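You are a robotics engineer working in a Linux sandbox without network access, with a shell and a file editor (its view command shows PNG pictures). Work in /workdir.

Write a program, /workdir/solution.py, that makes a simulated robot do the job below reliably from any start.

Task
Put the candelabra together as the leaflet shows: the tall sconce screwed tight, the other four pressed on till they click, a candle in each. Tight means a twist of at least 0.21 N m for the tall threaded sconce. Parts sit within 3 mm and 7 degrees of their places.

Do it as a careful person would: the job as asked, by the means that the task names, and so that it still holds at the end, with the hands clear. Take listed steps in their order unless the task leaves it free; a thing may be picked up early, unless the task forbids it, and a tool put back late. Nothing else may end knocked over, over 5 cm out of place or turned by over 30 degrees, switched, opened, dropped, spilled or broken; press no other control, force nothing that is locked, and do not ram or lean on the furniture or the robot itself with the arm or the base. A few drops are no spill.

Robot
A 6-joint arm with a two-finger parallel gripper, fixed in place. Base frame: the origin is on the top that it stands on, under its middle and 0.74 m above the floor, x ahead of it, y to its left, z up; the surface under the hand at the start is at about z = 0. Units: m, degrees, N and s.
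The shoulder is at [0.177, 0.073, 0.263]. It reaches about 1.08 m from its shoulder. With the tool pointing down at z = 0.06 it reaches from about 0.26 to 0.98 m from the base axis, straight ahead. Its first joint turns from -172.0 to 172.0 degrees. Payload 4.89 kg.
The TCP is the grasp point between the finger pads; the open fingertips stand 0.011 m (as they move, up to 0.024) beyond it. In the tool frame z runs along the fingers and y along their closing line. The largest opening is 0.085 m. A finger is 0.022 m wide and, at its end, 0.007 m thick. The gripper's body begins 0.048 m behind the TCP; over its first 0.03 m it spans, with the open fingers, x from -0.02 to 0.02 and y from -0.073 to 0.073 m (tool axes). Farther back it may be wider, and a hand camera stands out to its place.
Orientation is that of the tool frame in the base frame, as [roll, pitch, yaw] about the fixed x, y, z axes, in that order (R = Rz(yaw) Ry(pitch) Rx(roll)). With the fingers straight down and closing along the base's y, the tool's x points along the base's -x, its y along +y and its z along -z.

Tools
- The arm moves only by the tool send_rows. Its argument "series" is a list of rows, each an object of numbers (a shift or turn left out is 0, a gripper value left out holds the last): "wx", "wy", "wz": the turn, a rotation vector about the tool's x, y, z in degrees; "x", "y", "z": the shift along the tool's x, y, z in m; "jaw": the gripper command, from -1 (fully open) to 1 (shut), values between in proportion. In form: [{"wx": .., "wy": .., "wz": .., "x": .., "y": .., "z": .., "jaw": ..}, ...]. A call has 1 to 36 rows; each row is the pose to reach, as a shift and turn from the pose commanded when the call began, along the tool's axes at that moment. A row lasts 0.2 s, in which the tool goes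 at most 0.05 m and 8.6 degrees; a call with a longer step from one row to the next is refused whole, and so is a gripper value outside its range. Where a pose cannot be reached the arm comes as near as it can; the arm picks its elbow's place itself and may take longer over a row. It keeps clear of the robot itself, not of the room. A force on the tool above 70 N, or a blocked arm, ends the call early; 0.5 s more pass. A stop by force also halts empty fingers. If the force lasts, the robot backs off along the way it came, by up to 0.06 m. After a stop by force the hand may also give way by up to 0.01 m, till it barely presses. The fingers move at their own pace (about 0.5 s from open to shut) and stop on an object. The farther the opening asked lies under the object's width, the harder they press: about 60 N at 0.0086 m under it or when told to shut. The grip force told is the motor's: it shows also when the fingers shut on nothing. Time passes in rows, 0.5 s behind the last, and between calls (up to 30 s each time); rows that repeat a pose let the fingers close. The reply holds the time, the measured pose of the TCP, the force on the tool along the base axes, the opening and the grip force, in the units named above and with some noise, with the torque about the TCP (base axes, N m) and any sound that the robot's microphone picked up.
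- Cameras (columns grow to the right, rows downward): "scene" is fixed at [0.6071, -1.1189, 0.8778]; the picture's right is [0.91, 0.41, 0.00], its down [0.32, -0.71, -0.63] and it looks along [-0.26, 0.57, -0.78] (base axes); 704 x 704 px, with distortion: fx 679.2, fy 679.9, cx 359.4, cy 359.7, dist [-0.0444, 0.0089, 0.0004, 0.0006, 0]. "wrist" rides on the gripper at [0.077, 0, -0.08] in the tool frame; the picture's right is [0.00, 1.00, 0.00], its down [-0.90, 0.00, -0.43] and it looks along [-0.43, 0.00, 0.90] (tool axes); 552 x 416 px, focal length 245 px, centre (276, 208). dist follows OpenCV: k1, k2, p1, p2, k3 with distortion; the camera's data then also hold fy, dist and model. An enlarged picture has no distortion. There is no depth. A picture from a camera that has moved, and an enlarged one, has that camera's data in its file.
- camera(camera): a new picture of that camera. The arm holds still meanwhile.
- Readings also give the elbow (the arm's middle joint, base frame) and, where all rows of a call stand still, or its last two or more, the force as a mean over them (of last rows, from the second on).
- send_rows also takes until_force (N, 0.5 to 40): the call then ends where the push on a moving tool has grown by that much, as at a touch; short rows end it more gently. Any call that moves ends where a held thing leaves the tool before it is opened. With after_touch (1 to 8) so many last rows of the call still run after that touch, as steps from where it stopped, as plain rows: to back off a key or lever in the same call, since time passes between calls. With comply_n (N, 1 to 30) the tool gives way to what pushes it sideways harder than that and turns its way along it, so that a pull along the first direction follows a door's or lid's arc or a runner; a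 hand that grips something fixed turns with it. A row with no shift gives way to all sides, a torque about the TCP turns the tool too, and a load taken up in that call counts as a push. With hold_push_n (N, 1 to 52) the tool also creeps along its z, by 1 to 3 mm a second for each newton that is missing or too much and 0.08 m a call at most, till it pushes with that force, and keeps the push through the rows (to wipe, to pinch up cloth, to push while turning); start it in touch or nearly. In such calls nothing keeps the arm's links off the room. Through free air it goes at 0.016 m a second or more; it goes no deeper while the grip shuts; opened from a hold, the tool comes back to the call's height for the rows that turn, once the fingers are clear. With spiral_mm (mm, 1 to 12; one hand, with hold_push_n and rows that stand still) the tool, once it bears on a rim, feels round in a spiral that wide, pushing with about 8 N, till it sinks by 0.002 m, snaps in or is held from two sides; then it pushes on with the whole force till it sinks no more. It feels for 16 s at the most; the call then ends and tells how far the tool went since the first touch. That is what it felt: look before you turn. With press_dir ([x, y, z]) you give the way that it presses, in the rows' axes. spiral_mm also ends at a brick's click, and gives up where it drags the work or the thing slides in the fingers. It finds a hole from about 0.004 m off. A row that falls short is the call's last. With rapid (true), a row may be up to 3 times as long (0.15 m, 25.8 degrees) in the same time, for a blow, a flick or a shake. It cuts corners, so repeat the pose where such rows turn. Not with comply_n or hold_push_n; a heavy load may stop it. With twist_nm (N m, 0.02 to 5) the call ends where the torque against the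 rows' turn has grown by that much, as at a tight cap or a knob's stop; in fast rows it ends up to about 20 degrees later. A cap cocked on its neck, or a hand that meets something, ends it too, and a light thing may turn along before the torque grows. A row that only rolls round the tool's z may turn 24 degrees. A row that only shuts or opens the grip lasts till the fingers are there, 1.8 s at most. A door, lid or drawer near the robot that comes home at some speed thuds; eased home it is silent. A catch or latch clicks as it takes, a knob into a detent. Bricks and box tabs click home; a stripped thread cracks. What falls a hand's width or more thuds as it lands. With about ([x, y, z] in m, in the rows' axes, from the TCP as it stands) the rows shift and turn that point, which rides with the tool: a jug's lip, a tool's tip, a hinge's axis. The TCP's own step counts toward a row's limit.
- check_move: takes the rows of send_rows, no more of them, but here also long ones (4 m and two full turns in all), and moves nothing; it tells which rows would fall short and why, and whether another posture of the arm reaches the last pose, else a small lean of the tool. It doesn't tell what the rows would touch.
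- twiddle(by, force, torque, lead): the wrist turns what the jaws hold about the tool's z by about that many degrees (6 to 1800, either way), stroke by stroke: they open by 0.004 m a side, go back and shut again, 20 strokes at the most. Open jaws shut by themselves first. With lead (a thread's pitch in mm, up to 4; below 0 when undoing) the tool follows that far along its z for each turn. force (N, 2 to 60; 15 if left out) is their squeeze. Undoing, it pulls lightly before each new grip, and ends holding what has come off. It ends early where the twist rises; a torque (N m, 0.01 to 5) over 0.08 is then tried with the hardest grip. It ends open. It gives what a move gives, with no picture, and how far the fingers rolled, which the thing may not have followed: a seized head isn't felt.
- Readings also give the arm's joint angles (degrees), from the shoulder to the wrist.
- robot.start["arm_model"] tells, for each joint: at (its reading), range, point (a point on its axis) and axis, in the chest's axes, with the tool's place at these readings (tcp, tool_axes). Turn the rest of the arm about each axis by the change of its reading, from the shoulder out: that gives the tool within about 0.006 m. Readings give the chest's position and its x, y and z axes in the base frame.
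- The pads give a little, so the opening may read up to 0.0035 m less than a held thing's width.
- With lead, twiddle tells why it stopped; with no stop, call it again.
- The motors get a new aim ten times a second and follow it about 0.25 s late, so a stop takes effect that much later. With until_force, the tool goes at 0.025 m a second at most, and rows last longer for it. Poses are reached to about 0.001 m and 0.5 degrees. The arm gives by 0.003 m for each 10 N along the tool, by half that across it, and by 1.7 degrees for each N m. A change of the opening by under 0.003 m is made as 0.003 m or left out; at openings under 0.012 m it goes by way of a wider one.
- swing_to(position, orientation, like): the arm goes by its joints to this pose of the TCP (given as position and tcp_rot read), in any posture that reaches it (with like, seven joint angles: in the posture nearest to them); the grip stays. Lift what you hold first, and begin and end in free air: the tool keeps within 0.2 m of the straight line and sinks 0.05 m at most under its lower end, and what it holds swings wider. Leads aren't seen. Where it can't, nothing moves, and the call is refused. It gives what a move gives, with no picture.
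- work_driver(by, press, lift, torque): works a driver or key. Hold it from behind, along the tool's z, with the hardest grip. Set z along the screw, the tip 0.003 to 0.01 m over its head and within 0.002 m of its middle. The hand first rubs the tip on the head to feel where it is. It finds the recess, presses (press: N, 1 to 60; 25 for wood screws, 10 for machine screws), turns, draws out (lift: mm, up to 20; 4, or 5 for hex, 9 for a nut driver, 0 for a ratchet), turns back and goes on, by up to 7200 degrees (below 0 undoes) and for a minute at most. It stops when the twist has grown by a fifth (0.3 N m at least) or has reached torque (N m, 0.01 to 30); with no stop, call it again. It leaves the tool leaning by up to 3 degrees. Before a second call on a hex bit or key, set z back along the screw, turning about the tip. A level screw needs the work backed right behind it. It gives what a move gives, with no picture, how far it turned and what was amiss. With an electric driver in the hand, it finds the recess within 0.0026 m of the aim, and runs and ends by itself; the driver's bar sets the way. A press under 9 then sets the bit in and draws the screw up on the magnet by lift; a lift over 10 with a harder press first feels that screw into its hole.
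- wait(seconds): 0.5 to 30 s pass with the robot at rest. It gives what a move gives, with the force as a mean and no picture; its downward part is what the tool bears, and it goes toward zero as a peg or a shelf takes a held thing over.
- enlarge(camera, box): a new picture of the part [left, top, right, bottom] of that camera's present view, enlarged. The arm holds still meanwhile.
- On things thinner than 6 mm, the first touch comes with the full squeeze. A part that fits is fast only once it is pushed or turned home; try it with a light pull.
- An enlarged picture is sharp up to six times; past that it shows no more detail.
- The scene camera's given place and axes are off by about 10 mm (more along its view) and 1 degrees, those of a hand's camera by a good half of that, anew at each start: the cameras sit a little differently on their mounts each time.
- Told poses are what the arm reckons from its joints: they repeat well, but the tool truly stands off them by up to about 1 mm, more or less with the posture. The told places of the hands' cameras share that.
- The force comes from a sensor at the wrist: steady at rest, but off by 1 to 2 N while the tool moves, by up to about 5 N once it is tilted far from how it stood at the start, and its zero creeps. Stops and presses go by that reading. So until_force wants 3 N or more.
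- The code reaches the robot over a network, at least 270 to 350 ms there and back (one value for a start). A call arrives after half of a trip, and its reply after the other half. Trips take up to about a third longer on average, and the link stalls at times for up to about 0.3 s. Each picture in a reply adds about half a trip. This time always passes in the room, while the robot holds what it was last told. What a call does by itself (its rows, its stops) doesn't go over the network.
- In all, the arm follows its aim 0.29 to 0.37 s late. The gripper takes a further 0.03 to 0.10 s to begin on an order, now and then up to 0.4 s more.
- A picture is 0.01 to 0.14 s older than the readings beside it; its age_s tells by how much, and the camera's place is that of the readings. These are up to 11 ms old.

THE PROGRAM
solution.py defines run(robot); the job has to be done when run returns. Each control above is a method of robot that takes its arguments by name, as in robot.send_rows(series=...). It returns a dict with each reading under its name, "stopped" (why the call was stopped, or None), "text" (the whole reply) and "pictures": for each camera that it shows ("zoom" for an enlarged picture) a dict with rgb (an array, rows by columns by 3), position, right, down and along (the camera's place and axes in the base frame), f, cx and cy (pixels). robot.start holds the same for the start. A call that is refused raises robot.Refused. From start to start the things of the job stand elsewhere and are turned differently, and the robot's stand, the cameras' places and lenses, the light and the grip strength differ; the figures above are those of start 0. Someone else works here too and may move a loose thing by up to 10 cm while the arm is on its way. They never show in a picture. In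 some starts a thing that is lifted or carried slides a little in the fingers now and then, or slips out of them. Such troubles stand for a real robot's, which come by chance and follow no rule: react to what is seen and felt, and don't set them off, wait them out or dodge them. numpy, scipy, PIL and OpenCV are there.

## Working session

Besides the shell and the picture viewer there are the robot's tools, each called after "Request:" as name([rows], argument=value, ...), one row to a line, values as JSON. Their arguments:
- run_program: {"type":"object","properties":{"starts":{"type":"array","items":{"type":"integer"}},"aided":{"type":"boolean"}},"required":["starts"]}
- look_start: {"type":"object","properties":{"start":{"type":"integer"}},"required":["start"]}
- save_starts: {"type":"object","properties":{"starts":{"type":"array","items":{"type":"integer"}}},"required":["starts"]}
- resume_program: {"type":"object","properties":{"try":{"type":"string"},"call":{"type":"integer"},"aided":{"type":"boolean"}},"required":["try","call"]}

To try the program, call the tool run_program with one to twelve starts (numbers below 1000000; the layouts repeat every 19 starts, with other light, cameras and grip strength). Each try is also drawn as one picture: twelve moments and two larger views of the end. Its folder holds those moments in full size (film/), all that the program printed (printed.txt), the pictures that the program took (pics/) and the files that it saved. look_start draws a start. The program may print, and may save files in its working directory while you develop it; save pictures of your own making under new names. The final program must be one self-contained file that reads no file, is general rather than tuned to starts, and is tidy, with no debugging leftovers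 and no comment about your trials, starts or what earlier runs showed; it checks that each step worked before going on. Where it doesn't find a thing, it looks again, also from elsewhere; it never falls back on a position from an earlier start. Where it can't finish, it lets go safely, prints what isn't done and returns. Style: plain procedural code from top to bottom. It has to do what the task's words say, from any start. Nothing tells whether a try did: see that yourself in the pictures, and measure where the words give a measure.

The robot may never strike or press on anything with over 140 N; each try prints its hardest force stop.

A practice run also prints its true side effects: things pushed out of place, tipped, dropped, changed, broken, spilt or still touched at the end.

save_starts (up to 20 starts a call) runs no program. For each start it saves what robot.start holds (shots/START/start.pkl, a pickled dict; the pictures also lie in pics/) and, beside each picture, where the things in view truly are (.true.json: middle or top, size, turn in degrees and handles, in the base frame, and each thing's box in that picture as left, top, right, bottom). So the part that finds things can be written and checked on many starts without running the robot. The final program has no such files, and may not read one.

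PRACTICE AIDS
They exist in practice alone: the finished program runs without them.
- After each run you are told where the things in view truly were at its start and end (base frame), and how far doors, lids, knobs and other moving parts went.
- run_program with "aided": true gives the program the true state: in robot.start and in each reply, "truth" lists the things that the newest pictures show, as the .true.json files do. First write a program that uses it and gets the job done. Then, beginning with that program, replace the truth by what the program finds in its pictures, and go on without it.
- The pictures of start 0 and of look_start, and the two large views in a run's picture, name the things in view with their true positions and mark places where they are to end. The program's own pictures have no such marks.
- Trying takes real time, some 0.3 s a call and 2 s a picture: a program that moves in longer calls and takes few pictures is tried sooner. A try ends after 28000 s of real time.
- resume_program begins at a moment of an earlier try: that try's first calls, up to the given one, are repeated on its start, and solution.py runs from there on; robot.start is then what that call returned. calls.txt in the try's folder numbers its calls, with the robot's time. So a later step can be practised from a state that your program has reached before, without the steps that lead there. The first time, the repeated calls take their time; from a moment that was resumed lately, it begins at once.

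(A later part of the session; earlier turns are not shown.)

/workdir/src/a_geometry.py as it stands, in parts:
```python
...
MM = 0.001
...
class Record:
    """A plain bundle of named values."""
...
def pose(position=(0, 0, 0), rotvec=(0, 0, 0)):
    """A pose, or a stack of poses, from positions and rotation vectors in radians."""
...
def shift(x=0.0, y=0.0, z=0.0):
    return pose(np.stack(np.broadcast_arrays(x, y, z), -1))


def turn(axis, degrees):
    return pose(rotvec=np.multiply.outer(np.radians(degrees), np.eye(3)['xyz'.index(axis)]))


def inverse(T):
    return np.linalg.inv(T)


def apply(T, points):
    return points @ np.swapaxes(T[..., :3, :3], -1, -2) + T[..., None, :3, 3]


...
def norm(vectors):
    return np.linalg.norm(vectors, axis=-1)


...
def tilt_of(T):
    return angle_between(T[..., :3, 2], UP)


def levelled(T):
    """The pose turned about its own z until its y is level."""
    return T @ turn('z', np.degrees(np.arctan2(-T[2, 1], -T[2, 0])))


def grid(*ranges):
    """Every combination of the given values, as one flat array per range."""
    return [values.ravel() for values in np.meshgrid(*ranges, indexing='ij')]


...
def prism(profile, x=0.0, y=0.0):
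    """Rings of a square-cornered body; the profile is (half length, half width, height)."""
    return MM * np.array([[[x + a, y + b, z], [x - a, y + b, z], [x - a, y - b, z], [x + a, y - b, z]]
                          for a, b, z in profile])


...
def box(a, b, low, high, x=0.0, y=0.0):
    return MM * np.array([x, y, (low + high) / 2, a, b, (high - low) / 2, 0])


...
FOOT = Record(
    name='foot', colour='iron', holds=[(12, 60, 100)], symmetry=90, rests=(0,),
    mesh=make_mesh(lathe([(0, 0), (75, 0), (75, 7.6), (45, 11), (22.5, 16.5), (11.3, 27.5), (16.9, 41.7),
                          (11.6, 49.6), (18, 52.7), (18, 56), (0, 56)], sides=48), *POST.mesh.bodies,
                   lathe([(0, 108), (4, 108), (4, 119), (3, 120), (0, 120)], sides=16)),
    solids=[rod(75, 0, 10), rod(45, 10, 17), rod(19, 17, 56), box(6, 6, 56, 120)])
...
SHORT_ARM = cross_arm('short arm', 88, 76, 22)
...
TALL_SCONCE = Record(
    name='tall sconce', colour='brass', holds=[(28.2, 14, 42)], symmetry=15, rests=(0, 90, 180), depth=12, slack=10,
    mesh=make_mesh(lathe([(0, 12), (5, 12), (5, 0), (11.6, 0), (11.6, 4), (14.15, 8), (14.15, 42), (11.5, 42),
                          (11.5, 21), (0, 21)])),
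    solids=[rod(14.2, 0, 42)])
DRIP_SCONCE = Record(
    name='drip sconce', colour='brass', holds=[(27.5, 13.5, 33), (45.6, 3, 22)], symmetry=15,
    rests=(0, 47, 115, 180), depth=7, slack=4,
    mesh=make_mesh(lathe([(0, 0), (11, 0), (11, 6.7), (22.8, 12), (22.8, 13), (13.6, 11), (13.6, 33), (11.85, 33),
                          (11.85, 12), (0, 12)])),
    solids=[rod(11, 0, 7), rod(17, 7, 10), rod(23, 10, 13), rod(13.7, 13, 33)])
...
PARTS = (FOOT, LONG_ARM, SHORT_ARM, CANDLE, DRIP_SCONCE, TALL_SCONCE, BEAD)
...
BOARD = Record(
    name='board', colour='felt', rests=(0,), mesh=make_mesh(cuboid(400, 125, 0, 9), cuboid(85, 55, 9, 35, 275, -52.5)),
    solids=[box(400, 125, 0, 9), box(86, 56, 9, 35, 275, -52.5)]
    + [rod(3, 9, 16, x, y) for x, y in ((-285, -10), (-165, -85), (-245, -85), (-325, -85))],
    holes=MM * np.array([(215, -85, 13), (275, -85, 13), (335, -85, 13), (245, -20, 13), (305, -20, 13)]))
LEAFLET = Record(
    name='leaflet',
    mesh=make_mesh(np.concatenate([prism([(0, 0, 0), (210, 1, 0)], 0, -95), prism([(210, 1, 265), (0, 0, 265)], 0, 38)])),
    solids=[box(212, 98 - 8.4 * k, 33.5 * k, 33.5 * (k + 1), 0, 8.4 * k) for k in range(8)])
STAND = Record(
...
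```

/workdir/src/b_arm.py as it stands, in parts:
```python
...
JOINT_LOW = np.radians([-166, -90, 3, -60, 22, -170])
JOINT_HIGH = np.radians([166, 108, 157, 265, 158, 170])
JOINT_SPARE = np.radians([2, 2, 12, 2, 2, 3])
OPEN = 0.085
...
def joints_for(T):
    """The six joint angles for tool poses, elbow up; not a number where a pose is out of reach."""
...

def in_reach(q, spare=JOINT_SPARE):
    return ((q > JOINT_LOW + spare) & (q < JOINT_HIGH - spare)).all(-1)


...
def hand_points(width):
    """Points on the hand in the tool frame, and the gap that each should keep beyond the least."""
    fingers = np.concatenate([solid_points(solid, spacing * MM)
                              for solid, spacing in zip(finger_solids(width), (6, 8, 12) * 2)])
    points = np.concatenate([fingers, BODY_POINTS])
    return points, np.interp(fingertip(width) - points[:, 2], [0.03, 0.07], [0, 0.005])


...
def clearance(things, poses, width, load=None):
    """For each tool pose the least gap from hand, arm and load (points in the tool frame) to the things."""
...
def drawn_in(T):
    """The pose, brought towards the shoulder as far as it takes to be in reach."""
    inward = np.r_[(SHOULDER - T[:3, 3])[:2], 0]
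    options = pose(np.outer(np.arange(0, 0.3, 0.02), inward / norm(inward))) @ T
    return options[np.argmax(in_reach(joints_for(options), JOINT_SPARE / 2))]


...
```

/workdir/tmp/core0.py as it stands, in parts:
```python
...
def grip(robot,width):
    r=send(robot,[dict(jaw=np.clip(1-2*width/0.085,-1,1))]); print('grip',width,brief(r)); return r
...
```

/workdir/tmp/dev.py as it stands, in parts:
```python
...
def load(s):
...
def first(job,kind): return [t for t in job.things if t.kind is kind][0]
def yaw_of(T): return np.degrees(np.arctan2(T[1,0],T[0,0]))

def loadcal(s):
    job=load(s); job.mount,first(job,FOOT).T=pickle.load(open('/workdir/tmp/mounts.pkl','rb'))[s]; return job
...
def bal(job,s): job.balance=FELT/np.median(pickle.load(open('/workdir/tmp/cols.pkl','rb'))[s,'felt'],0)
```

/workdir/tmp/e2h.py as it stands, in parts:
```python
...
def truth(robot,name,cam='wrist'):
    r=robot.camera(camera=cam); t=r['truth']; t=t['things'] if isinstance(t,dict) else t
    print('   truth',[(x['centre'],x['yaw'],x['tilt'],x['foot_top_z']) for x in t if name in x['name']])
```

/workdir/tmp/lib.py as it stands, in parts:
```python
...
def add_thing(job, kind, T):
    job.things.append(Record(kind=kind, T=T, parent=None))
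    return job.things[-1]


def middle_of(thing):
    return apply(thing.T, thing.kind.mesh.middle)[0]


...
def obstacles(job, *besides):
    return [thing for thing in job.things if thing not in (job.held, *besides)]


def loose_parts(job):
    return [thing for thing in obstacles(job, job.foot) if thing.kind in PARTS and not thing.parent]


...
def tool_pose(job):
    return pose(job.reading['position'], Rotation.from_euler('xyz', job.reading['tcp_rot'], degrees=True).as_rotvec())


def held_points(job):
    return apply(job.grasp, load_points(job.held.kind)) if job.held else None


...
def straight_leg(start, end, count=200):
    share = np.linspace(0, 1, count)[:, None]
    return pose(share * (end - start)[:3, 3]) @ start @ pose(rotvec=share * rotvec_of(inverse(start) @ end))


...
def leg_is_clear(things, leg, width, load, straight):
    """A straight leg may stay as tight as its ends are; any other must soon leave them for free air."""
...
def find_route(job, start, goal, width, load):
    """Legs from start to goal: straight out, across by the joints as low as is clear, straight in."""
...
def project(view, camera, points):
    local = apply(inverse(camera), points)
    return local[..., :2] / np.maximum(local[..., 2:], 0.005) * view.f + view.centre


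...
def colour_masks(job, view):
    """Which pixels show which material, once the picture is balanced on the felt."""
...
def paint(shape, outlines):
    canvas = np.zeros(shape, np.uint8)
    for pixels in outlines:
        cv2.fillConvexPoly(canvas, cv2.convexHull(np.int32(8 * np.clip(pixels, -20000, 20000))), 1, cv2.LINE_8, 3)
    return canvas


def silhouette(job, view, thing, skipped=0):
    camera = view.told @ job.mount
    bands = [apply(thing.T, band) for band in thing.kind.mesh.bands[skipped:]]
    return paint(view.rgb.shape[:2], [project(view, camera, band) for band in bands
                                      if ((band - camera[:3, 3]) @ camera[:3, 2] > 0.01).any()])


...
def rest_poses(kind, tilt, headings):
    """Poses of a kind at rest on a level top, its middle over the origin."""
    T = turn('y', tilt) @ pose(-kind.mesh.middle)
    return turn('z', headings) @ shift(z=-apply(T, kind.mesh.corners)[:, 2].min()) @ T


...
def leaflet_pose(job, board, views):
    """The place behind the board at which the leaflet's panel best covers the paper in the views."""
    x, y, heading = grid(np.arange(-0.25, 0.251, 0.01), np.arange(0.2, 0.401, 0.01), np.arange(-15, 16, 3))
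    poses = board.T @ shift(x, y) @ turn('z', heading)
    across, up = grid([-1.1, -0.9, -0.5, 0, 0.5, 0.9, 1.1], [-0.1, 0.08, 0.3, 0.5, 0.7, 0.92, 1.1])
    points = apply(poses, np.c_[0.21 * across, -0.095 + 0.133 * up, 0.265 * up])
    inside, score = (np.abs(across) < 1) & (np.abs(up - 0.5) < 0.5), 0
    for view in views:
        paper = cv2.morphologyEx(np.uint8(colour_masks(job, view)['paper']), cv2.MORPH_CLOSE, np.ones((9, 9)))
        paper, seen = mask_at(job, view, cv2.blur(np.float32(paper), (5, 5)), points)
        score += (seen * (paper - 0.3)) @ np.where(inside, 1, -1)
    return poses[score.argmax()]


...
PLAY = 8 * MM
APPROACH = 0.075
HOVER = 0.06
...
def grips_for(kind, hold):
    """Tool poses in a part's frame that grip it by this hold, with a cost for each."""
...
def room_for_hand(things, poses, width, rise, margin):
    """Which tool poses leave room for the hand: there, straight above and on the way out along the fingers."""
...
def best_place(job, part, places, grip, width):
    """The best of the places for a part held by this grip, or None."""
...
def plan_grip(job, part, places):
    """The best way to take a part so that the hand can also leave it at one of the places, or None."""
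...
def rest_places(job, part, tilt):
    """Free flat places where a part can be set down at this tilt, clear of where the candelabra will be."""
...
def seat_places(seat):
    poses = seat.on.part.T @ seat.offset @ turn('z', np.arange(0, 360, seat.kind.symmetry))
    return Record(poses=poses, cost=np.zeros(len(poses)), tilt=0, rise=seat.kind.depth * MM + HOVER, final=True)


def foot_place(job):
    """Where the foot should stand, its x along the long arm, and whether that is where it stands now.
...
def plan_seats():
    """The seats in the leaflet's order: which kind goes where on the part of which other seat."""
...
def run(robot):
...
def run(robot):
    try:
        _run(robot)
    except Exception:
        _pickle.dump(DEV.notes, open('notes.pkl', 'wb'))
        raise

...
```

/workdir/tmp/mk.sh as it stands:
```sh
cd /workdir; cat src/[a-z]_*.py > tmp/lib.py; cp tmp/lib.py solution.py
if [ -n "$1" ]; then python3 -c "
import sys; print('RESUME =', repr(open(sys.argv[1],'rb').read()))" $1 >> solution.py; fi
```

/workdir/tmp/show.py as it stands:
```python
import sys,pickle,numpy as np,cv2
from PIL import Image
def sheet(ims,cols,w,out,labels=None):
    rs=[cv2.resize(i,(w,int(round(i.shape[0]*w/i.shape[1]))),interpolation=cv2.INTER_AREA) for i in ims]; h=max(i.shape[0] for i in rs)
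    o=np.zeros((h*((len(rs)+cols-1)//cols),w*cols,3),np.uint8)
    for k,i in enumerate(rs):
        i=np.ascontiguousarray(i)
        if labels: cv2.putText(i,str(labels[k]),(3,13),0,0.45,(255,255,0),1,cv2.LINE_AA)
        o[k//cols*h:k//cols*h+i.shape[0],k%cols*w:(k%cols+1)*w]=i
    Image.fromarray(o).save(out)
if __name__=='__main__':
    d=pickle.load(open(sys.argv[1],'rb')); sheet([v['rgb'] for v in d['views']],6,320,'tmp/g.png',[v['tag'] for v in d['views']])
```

View /workdir/tmp/g.png

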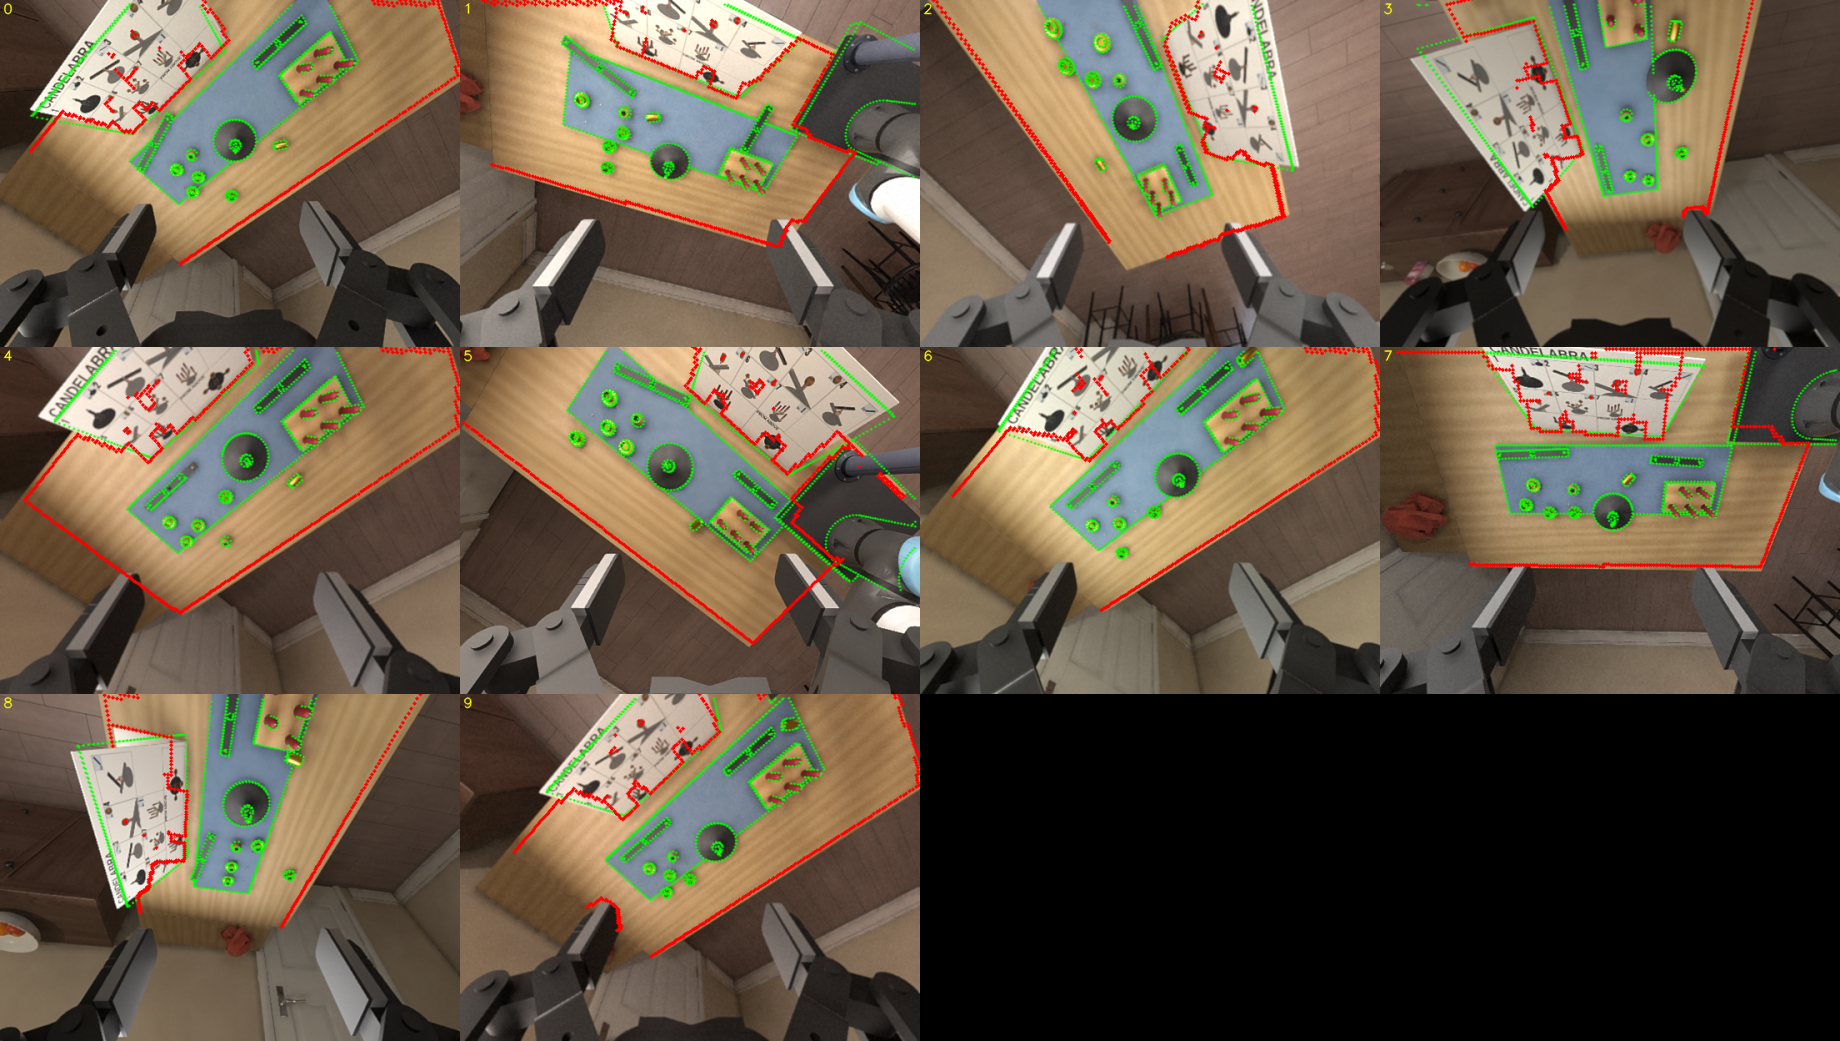

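View /workdir/tmp/g2.png

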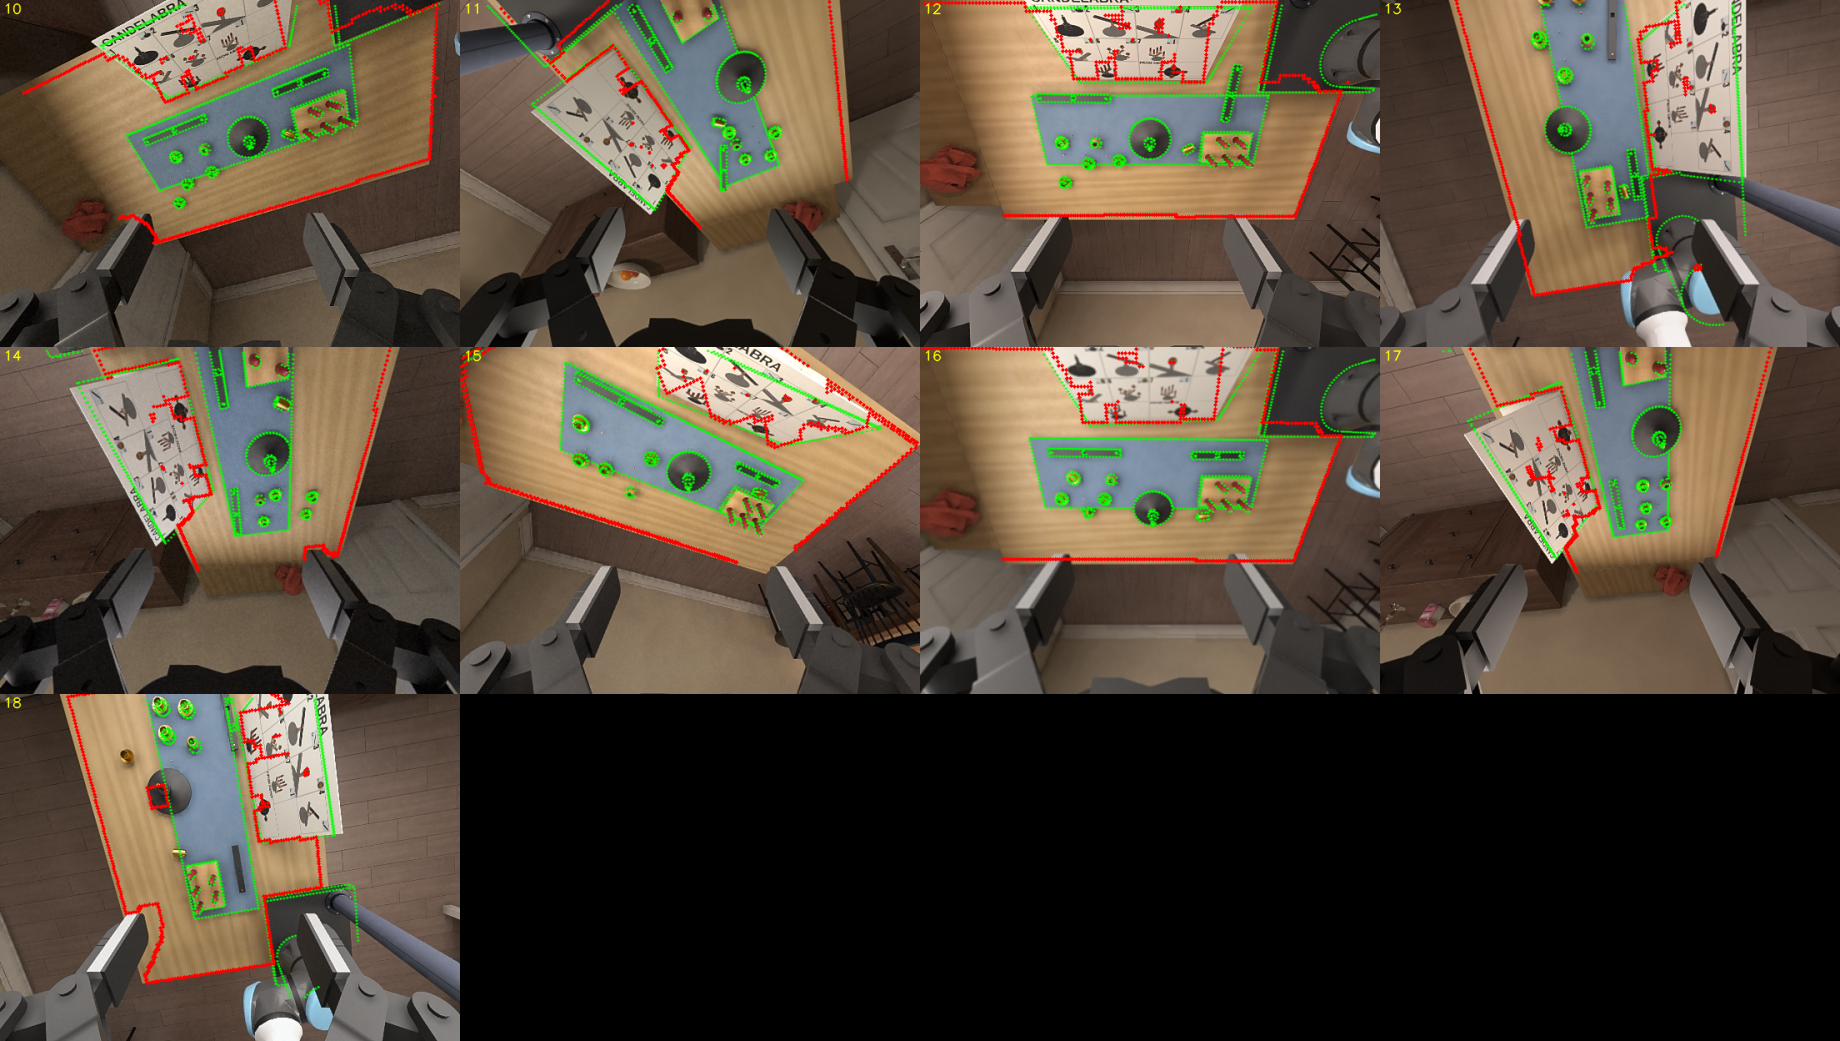

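```bash
cd /workdir && cat > tmp/s2.py <<'E'
from dev import *
from scipy.optimize import minimize
data=[]
for s in (1,7,8,10,12,16,17,18):
    job=loadcal(s); bal(job,s); L=first(job,LEAFLET); print(s,{k:L.truth[k] for k in L.truth if k in('centre','size','yaw','foot_top_z')})
    for v in job.views:
        if v.tag in('overfull','tile'):
            m=cv2.morphologyEx(np.uint8(colour_masks(job,v)['paper']),cv2.MORPH_CLOSE,np.ones((15,15)))*(1-silhouette(job,v,v.hand))
            if m.mean()>0.03: data.append((v,v.told@job.mount,shift(*L.T[:2,3])@turn('z',yaw_of(L.T)),cv2.resize(np.float32(m),None,fx=0.5,fy=0.5,interpolation=cv2.INTER_AREA),s))
def cost(p):
    hw,y0,z0,y1,z1=p*MM; c=0
    for v,cam,T,m,s in data:
        uv=project(v,cam,apply(T,np.array([[hw,y0,z0],[-hw,y0,z0],[-hw,y1,z1],[hw,y1,z1]])))
        k=paint(m.shape,[uv/2]); c+=((0.5-m)*k).sum()
    return c
r=minimize(cost,[210,-110,0,50,280.],method='Nelder-Mead',options=dict(initial_simplex=np.array([210,-110,0,50,280.])+np.r_[np.zeros((1,5)),15*np.eye(5)],maxfev=500))
print(r.x,r.fun,cost(np.array([210,-95,0,38,265.])))
E
python3 tmp/s2.py
```

```text
1 {'centre': [0.023, -0.619, 0.133], 'size': [0.42, 0.193, 0.265], 'yaw': 88.0, 'foot_top_z': [0.0, 0.265]}
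7 {'centre': [0.039, -0.612, 0.133], 'size': [0.42, 0.193, 0.265], 'yaw': 86.0, 'foot_top_z': [0.0, 0.265]}
8 {'centre': [0.02, -0.603, 0.133], 'size': [0.42, 0.193, 0.265], 'yaw': 91.0, 'foot_top_z': [0.0, 0.265]}
10 {'centre': [0.016, -0.542, 0.133], 'size': [0.42, 0.193, 0.265], 'yaw': 91.0, 'foot_top_z': [0.0, 0.265]}
12 {'centre': [0.025, -0.581, 0.133], 'size': [0.42, 0.193, 0.265], 'yaw': 90.0, 'foot_top_z': [0.0, 0.265]}
16 {'centre': [0.017, -0.554, 0.133], 'size': [0.42, 0.193, 0.265], 'yaw': 91.0, 'foot_top_z': [0.0, 0.265]}
17 {'centre': [-0.021, -0.56, 0.133], 'size': [0.42, 0.193, 0.265], 'yaw': 93.0, 'foot_top_z': [0.0, 0.265]}
18 {'centre': [0.035, -0.616, 0.133], 'size': [0.42, 0.193, 0.265], 'yaw': 92.0, 'foot_top_z': [0.0, 0.265]}
[ 211.88 -120.69   -2.     23.63  276.67] -60795.25 -48843.5
```

```bash
cd /workdir && python3 - <<'E'
p='src/a_geometry.py'; s=open(p).read()
s=s.replace("prism([(210, 1, 265), (0, 0, 265)], 0, 38)","prism([(210, 1, 275), (0, 0, 275)], 0, 48)")
s=s.replace("box(212, 98 - 8.4 * k, 33.5 * k, 33.5 * (k + 1), 0, 8.4 * k)","box(215, 100 - 9 * k, 35 * k, 35 * (k + 1), 0, 9 * k)")
open(p,'w').write(s)
p='src/f_survey.py'; s=open(p).read()
s=s.replace("grid([-1.1, -0.9, -0.5, 0, 0.5, 0.9, 1.1], [-0.1, 0.08, 0.3, 0.5, 0.7, 0.92, 1.1])","grid([-1.05, -0.95, -0.5, 0, 0.5, 0.95, 1.05], [-0.04, 0.04, 0.3, 0.5, 0.7, 0.96, 1.04])")
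s=s.replace("-0.095 + 0.133 * up, 0.265 * up","-0.095 + 0.143 * up, 0.275 * up")
s=s.replace("np.arange(0.2, 0.401, 0.01)","np.arange(0.17, 0.371, 0.01)")
open(p,'w').write(s)
E
sh tmp/mk.sh; (python3 tmp/s1.py tmp/g.png 0 1 2 3 4 5 6 7 8 9 > tmp/o1.txt 2>&1 &) ; python3 tmp/s1.py tmp/g2.png 10 11 12 13 14 15 16 17 18 | cut -c1-190; sleep 20; grep -v "no leaf" tmp/o1.txt | cut -c1-190
cat > tmp/p1.py <<'E'
from dev import *
import lib
def at(job,T):
    job.reading=dict(position=T[:3,3],tcp_rot=Rotation.from_matrix(T[:3,:3]).as_euler('xyz',degrees=True),width=job.reading['width'],time_s=0)
    if job.held: job.held.T=T@job.grasp
def route(job,T,tag):
    if find_route(job,tool_pose(job),T,job.reading['width'],held_points(job)) is None: LOG.append('NOROUTE '+tag)
    at(job,T)
def take(job,part,plan):
    part.T=plan.frame; job.reading['width']=plan.width+PLAY
    route(job,part.T@plan.grip@shift(z=-APPROACH),'pre'); at(job,part.T@plan.grip); job.held,job.grasp,job.held_width=part,inverse(plan.grip),plan.width; job.reading['width']=plan.width
    start=tool_pose(job)
    for height in (0.075, 0.05, 0.03):
        if leg_is_clear(obstacles(job), straight_leg(start, shift(z=height) @ start), job.held_width, held_points(job), True): break
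    else: LOG.append('NOLIFT')
    if height<0.07: LOG.append('lift%.0f'%(height/MM))
    at(job,shift(z=height)@start)
    return 't%.0f l%.0f w%.0f'%(180-tilt_of(start),180-tilt_of(plan.grip),plan.width/MM)
def drop(job,T):
    at(job,T@inverse(job.grasp)); job.held=None; job.reading['width']+=PLAY; at(job,tool_pose(job)@shift(z=-APPROACH))
for s in map(int,sys.argv[1:]):
    job=loadcal(s); t0=time.time(); LOG=[]
    job.things=[t for t in job.things if t.kind is not LEAFLET]
    job.table_room,L=pickle.load(open(f'tmp/chart{s}.pkl','rb')); add_thing(job,LEAFLET,L)
    for t in job.things:
        if t.kind is DRIP_SCONCE and t.truth['tilt']>20: t.T=pose([*middle_of(t)[:2],t.truth['foot_top_z'][0]])@rest_poses(DRIP_SCONCE,47,0)
    job.foot=first(job,FOOT); job.reading=dict(width=0.085); at(job,shift(0.5,-0.3,0.4)@turn('y',180)); seats=plan_seats(); seats[0].part=job.foot
    try:
        for k in range(3):
            place,stays=foot_place(job)
            if stays: job.foot.T=place; LOG.append('foot stays'); break
            places = Record(poses=place @ turn('z', np.arange(0, 360, 90)), cost=np.zeros(4), tilt=0, rise=0.03, final=False)
            plan=plan_grip(job,job.foot,places); LOG.append('foot moves %.0f to %s'%(norm((place-job.foot.T)[:3,3])/MM,(place[:3,3]/MM).round())); LOG.append(take(job,job.foot,plan)); drop(job,place)
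        for seat in seats[1:]:
            for k in range(5):
                part=min([p for p in loose_parts(job) if p.kind is seat.kind],key=lambda p:norm(middle_of(p)-job.foot.T[:3,3]))
                t1=time.time(); plan=plan_grip(job,part,seat_places(seat))
                if plan: break
                for tilt in part.kind.rests:
                    plan=plan_grip(job,part,rest_places(job,part,tilt))
                    if plan: break
                else: raise RuntimeError('no grip '+part.kind.name)
                d=take(job,part,plan)
                for tilt2 in part.kind.rests:
                    place=best_place(job,part,rest_places(job,part,tilt2),inverse(job.grasp),job.held_width)
                    if place is not None: break
                LOG.append('%s aside(%s ->%d %.1fs)'%(part.kind.name[:5],d,tilt2,time.time()-t1))
                route(job,shift(z=0.03)@place@inverse(job.grasp),'aside'); drop(job,place)
            d=take(job,part,plan)
            if not d.startswith('t0 l0'): LOG.append(part.kind.name[:5]+' '+d)
            place=best_place(job,part,seat_places(seat),inverse(job.grasp),job.held_width)
            route(job,shift(z=seat.kind.depth*MM+HOVER)@place@inverse(job.grasp),'hover '+part.kind.name); drop(job,place); part.parent=seat.on.part; seat.part=part
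    except RuntimeError as e: LOG.append('FAIL '+str(e))
    print(s,'%.0fs'%(time.time()-t0),'; '.join(LOG),flush=True)
E
(python3 tmp/p1.py 0 1 2 3 4 5 6 7 8 9 > tmp/o1.txt 2>&1 &) ; timeout 400 python3 tmp/p1.py 10 11 12 13 14 15 16 17 18; cat tmp/o1.txt
```

```text
10 7.5 9.3s aim [  -4.3  -160.82    0.65] nb 1 L [(array([18.73,  2.99,  4.16]), 0), (array([22.55,  2.38,  3.8 ]), -1)] []
11 3.1 8.7s aim [  9.46 -45.7    0.42] nb 1 L [(array([12.41, -4.79, -0.26]), -2), (array([ 5.49, -0.51, -0.47]), 1)] []
12 3.9 7.9s aim [  29.74 -162.29   -0.62] nb 1 L [(array([23.21, -6.21,  5.11]), -3), (array([23.22,  1.66,  5.  ]), 0)] []
13 6.0 13.6s aim [  -6.09 -128.51   -0.39] nb 1 L [(array([22.28, -9.66,  4.87]), 0), (array([22.51, -8.4 ,  4.85]), 0)] ['MISSING long arm']
14 3.3 4.9s aim [-13.44 -19.11   0.55] nb 1 L [(array([ 0.9 ,  7.99, -0.42]), -1), (array([-2.  , -2.49, -0.62]), -1)] []
15 3.6 7.4s aim [-22.74 -21.77   0.12] nb 1 L [(array([ 18.75, -10.84,   4.46]), 1), (array([ 20.67, -22.67,   4.42]), 1)] []
16 5.8 6.2s aim [-29.26 131.31   0.36] nb 1 L [(array([10.6 , -0.98,  4.29]), -1), (array([30.2 ,  2.18,  4.13]), 2)] []
17 2.6 5.7s aim [   1.62 -150.83   -0.2 ] nb 1 L [(array([16.42, 14.05,  4.71]), 0), (array([30.01, 11.19,  4.64]), 0)] []
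18 4.2 5.2s aim [-18.93 -82.    -0.  ] nb 1 L [(array([26.73, -2.42,  4.51]), 1), (array([27.01, -4.59,  4.49]), 1)] ['MISSING foot', 'MISSING long arm', 'MISSING short arm', 'MISSING drip s
0 3.2 8.8s aim [   3.09 -137.04    0.87] nb 1 L [array([  19.1 , -643.45,   -0.86]), array([  24.92, -631.42,   -0.84])] []
1 3.2 10.1s aim [ -0.09 -96.07  -1.07] nb 1 L [(array([25.06, -4.55,  5.73]), 2), (array([25.45, -2.16,  5.42]), -1)] []
2 2.5 6.2s aim [-0.97 31.93  0.3 ] nb 1 L [array([436.48, 376.53,  -0.19]), array([435.18, 386.38,  -0.29])] []
3 2.7 4.9s aim [ -6.83 -65.42   0.55] nb 1 L [array([ -35.56, -508.27,   -0.45]), array([ -30.07, -505.58,   -0.58])] []
4 22.8 12.8s aim [  7.68 -96.82  -0.76] nb 1 L [array([   8.67, -498.08,    0.69]), array([  14.06, -491.86,    0.68])] ['MISSING long arm', ('EXTRA', 'short arm', array([ 213.58, -744.44,  
5 3.2 6.5s aim [  -5.39 -130.27    0.22] nb 1 L [(array([-12.35,   5.88,   0.02]), 1), (array([-0.91,  3.57, -0.2 ]), 1)] []
6 2.8 8.8s aim [-24.93 110.8   -0.38] nb 1 L [(array([-4.12,  3.31,  0.43]), -3), (array([-1.64, -3.79,  0.35]), -2)] []
7 3.5 8.0s aim [-22.36 -67.58  -0.85] nb 1 L [(array([25.92, 16.81,  5.52]), 4), (array([19.51,  0.19,  5.24]), 1)] []
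8 2.6 6.3s aim [ -4.43 -86.42  -0.77] nb 1 L [(array([21.11,  0.13,  5.37]), 2), (array([27.82,  3.8 ,  5.23]), -1)] []
9 2.5 7.1s aim [ 11.96 -87.48   0.54] nb 1 L [(array([ 0.56,  5.86, -0.61]), 0), (array([ 2.79, -0.31, -0.58]), 0)] []Traceback (most recent call last):
  File "/workdir/tmp/p1.py", line 52, in <module>
    route(job,shift(z=seat.kind.depth*MM+HOVER)@place@inverse(job.grasp),'hover '+part.kind.name); drop(job,place); part.parent=seat.on.part; seat.part=part
              ~~~~~~~~~~~~~~~~~~~~~~~~~~~~~~~~~^~~~~~
ValueError: matmul: Input operand 1 does not have enough dimensions (has 0, gufunc core with signature (n?,k),(k,m?)->(n?,m?) requires 1)
```

```bash
cd /workdir && timeout 100 python3 -X faulthandler -c "
import faulthandler,sys; faulthandler.dump_traceback_later(40,exit=True); sys.argv=['x','10']; sys.path.insert(0,'tmp'); exec(open('tmp/p1.py').read())" 2>&1 | head -20; cat > tmp/p0.py <<'E'
from dev import *
import cProfile,pstats
job=loadcal(10)
P=shift(0.4,-0.5,0.1)@turn('z',np.arange(0,360,15))@turn('y',180)
t=time.time()
for k in range(5): clearance(job.things,P,0.04)
print((time.time()-t)/5/24, len(hand_points(0.04)[0]))
cProfile.run('for k in range(5): clearance(job.things,P,0.04)','tmp/prof'); pstats.Stats('tmp/prof').sort_stats('tottime').print_stats(6)
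E
python3 tmp/p0.py | head -20
```

```text
Traceback (most recent call last):
  File "<string>", line 2, in <module>
    import faulthandler,sys; faulthandler.dump_traceback_later(40,exit=True); sys.argv=['x','10']; sys.path.insert(0,'tmp'); exec(open('tmp/p1.py').read())
                                                                                                                             ~~~~^^^^^^^^^^^^^^^^^^^^^^^^^^
  File "<string>", line 52, in <module>
ValueError: matmul: Input operand 1 does not have enough dimensions (has 0, gufunc core with signature (n?,k),(k,m?)->(n?,m?) requires 1)
0.000906902551651001 870
Mon Dec 28 03:18:53 2026    tmp/prof

         11943 function calls in 0.128 seconds

   Ordered by: internal time
   List reduced from 124 to 6 due to restriction <6>

   ncalls  tottime  percall  cumtime  percall filename:lineno(function)
       10    0.053    0.005    0.105    0.011 /workdir/tmp/lib.py:288(distance_to)
      635    0.033    0.000    0.033    0.000 {method 'reduce' of 'numpy.ufunc' objects}
       75    0.019    0.000    0.019    0.000 /workdir/tmp/lib.py:136(solid_distance)
        5    0.003    0.001    0.128    0.026 /workdir/tmp/lib.py:306(clearance)
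       35    0.002    0.000    0.002    0.000 /workdir/tmp/lib.py:48(apply)
```

```bash
cd /workdir && cat tmp/o1.txt | tail -3; sed -i "s/    except RuntimeError as e: LOG.append('FAIL '+str(e))/    except (RuntimeError,ValueError) as e: LOG.append('FAIL '+str(e)[:40])/" tmp/p1.py; timeout 200 python3 tmp/p1.py 10
```

```text
    route(job,shift(z=seat.kind.depth*MM+HOVER)@place@inverse(job.grasp),'hover '+part.kind.name); drop(job,place); part.parent=seat.on.part; seat.part=part
              ~~~~~~~~~~~~~~~~~~~~~~~~~~~~~~~~~^~~~~~
ValueError: matmul: Input operand 1 does not have enough dimensions (has 0, gufunc core with signature (n?,k),(k,m?)->(n?,m?) requires 1)
10 14s foot stays; short aside(t7 l7 w24 ->0 1.5s); tall  aside(t15 l90 w28 ->90 1.4s); tall  aside(t0 l90 w28 ->90 2.1s); tall  aside(t0 l90 w28 ->90 2.2s); tall  aside(t0 l90 w28 ->90 2.0s); tall  aside(t0 l90 w28 ->90 1.8s); tall  t0 l90 w28; FAIL matmul: Input operand 1 does not have en
```

```bash
cd /workdir && cat > tmp/p0.py <<'E'
from dev import *
for k in PARTS:
    for h in k.holds:
        g=grips_for(k,h); ok=np.isfinite(g.cost)&g.central; print(k.name,h,[int(ok[g.lean==l].sum()) for l in np.arange(0,181,7.5)])
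job=loadcal(10); job.things=[t for t in job.things if t.kind is not LEAFLET]
job.table_room,L=pickle.load(open(f'tmp/chart10.pkl','rb')); add_thing(job,LEAFLET,L)
p=first(job,TALL_SCONCE); print(p.T, first(job,BOARD).T, first(job,FOOT).T); job.foot=first(job,FOOT)
pl=rest_places(job,p,0); print(len(pl.poses), pl.poses[pl.cost.argmin()])
p=first(job,SHORT_ARM); print(p.T)
E
python3 tmp/p0.py
```

```text
foot (12, 60, 100) [3, 6, 6, 6, 6, 6, 6, 6, 6, 6, 6, 6, 6, 6, 5, 2, 2, 0, 0, 0, 0, 0, 0, 0, 0]
long arm (24, 0, 10) [3, 6, 6, 6, 6, 6, 6, 6, 2, 0, 0, 0, 0, 0, 0, 0, 2, 6, 6, 6, 6, 6, 6, 6, 3]
short arm (24, 0, 10) [3, 6, 6, 6, 6, 6, 6, 6, 6, 6, 0, 0, 6, 0, 0, 6, 6, 6, 6, 6, 6, 6, 6, 6, 3]
candle (20.8, 66, 95) [3, 6, 6, 6, 6, 6, 6, 6, 6, 6, 6, 6, 6, 6, 6, 6, 6, 6, 6, 6, 6, 2, 0, 0, 0]
drip sconce (27.5, 13.5, 33) [3, 6, 4, 4, 4, 2, 2, 2, 0, 0, 0, 0, 0, 0, 0, 0, 0, 0, 0, 0, 0, 0, 0, 0, 0]
drip sconce (45.6, 3, 22) [3, 6, 6, 6, 6, 6, 6, 6, 6, 6, 6, 6, 6, 6, 6, 6, 6, 6, 6, 6, 6, 6, 6, 6, 3]
tall sconce (28.2, 14, 42) [3, 6, 6, 6, 6, 6, 6, 6, 6, 6, 6, 6, 6, 6, 6, 6, 6, 6, 6, 6, 6, 6, 6, 6, 3]
bead (37.5, 6, 26) [3, 6, 6, 6, 6, 6, 6, 6, 6, 6, 6, 6, 6, 6, 6, 6, 6, 6, 6, 6, 6, 6, 6, 6, 3]
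[[-0.    0.86 -0.52  0.38]
 [-0.   -0.52 -0.86 -0.37]
 [-1.    0.    0.    0.02]
 [ 0.    0.    0.    1.  ]] [[ 0.   -1.    0.    0.29]
 [ 1.    0.    0.   -0.55]
 [ 0.    0.    1.    0.  ]
 [ 0.    0.    0.    1.  ]] [[-0.3  -0.95  0.    0.34]
 [ 0.95 -0.3  -0.   -0.53]
 [ 0.    0.    1.    0.01]
 [ 0.    0.    0.    1.  ]]
7943 [[ 1.    0.    0.    0.52]
 [ 0.    1.    0.   -0.36]
 [ 0.    0.    1.    0.  ]
 [ 0.    0.    0.    1.  ]]
[[ 0.   -1.    0.    0.22]
 [ 1.    0.    0.   -0.32]
 [ 0.    0.    1.    0.01]
 [ 0.    0.    0.    1.  ]]
```

```bash
cd /workdir && python3 - <<'E'
p='src/b_arm.py'; s=open(p).read()
s=s.replace("JOINT_SPARE = np.radians([2, 2, 12, 2, 2, 3])","SPARE_LOW, SPARE_HIGH = np.radians([[2, 2, 12, 2, 2, 3], [2, 2, 2, 2, 2, 3]])")
s=s.replace('''def in_reach(q, spare=JOINT_SPARE):
    return ((q > JOINT_LOW + spare) & (q < JOINT_HIGH - spare)).all(-1)''','''def in_reach(q, spare=1.0):
    return ((q > JOINT_LOW + spare * SPARE_LOW) & (q < JOINT_HIGH - spare * SPARE_HIGH)).all(-1)''')
s=s.replace("JOINT_SPARE / 2","0.5")
open(p,'w').write(s)
E
sh tmp/mk.sh; cat > tmp/p0.py <<'E'
from dev import *
job=loadcal(10); job.things=[t for t in job.things if t.kind is not LEAFLET]
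job.table_room,L=pickle.load(open(f'tmp/chart10.pkl','rb')); add_thing(job,LEAFLET,L)
p=first(job,TALL_SCONCE); job.foot=first(job,FOOT)
job.reading=dict(position=[0.5,-0.3,0.3],tcp_rot=[180,0,180],width=0.03)
pl=rest_places(job,p,90); p.T=pl.poses[pl.cost.argmin()]; print(p.T)
pl=rest_places(job,p,0)
g=grips_for(p.kind,p.kind.holds[0])
for k in range(len(g.T)):
  if 25<g.lean[k]<60:
    for spin in (0,180):
        P=levelled(p.T)@turn('z',spin)@g.T[k]
        if tilt_of(P)>118: print(k,g.lean[k],spin,round(180-tilt_of(P)),np.degrees(joints_for(P)).round(),clearance(obstacles(job,p),P[None],0.036)*1000,room_for_hand(obstacles(job,p),P[None],0.036,0.03,0.001),best_place(job,p,pl,g.T[k],0.028) is not None)
E
python3 tmp/p0.py
```

```text
[[-0.   -0.71 -0.71  0.53]
 [ 0.   -0.71  0.71 -0.37]
 [-1.    0.    0.    0.01]
 [ 0.    0.    0.    1.  ]]
51 52.5 0 37 [-54.  48. 131. 216.  85. 173.] [-1000.] [False] True
52 52.5 0 37 [-54.  47. 132. 216.  85. 173.] [-1000.] [False] True
53 52.5 0 37 [-54.  47. 132. 216.  85. 173.] [-1000.] [False] True
54 45.0 0 45 [-54.  54. 132. 230.  83. 173.] [-1000.] [False] True
55 45.0 0 45 [-54.  53. 132. 230.  83. 173.] [-1000.] [False] True
56 45.0 0 45 [-54.  53. 133. 230.  83. 173.] [-1000.] [False] True
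57 37.5 0 52 [-55.  60. 131. 243.  82. 174.] [-1000.] [False] True
58 37.5 0 52 [-55.  60. 132. 244.  82. 174.] [-1000.] [False] True
59 37.5 0 52 [-55.  59. 133. 244.  82. 174.] [-1000.] [False] True
60 30.0 0 60 [-55.  66. 129. 255.  81. 175.] [-1000.] [False] True
61 30.0 0 60 [-56.  66. 130. 256.  81. 175.] [-1000.] [False] True
62 30.0 0 60 [-56.  66. 131. 256.  81. 175.] [-1000.] [False] True
84 30.0 180 60 [-55.  66. 129. 255.  81.  -5.] [-59.22] [False] True
85 30.0 180 60 [-56.  66. 130. 256.  81.  -5.] [-56.72] [False] True
86 30.0 180 60 [-56.  66. 131. 256.  81.  -5.] [-54.22] [False] True
87 37.5 180 52 [-55.  60. 131. 243.  82.  -6.] [-33.22] [False] True
88 37.5 180 52 [-55.  60. 132. 244.  82.  -6.] [-31.55] [False] True
89 37.5 180 52 [-55.  59. 133. 244.  82.  -6.] [-29.95] [False] True
90 45.0 180 45 [-54.  54. 132. 230.  83.  -7.] [-23.6] [False] True
91 45.0 180 45 [-54.  53. 132. 230.  83.  -7.] [-19.88] [False] True
92 45.0 180 45 [-54.  53. 133. 230.  83.  -7.] [-17.74] [False] True
93 52.5 180 38 [-54.  48. 131. 216.  85.  -7.] [-21.99] [False] True
94 52.5 180 38 [-54.  47. 132. 216.  85.  -7.] [-17.1] [False] True
95 52.5 180 38 [-54.  47. 132. 216.  85.  -7.] [-12.19] [False] True
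```

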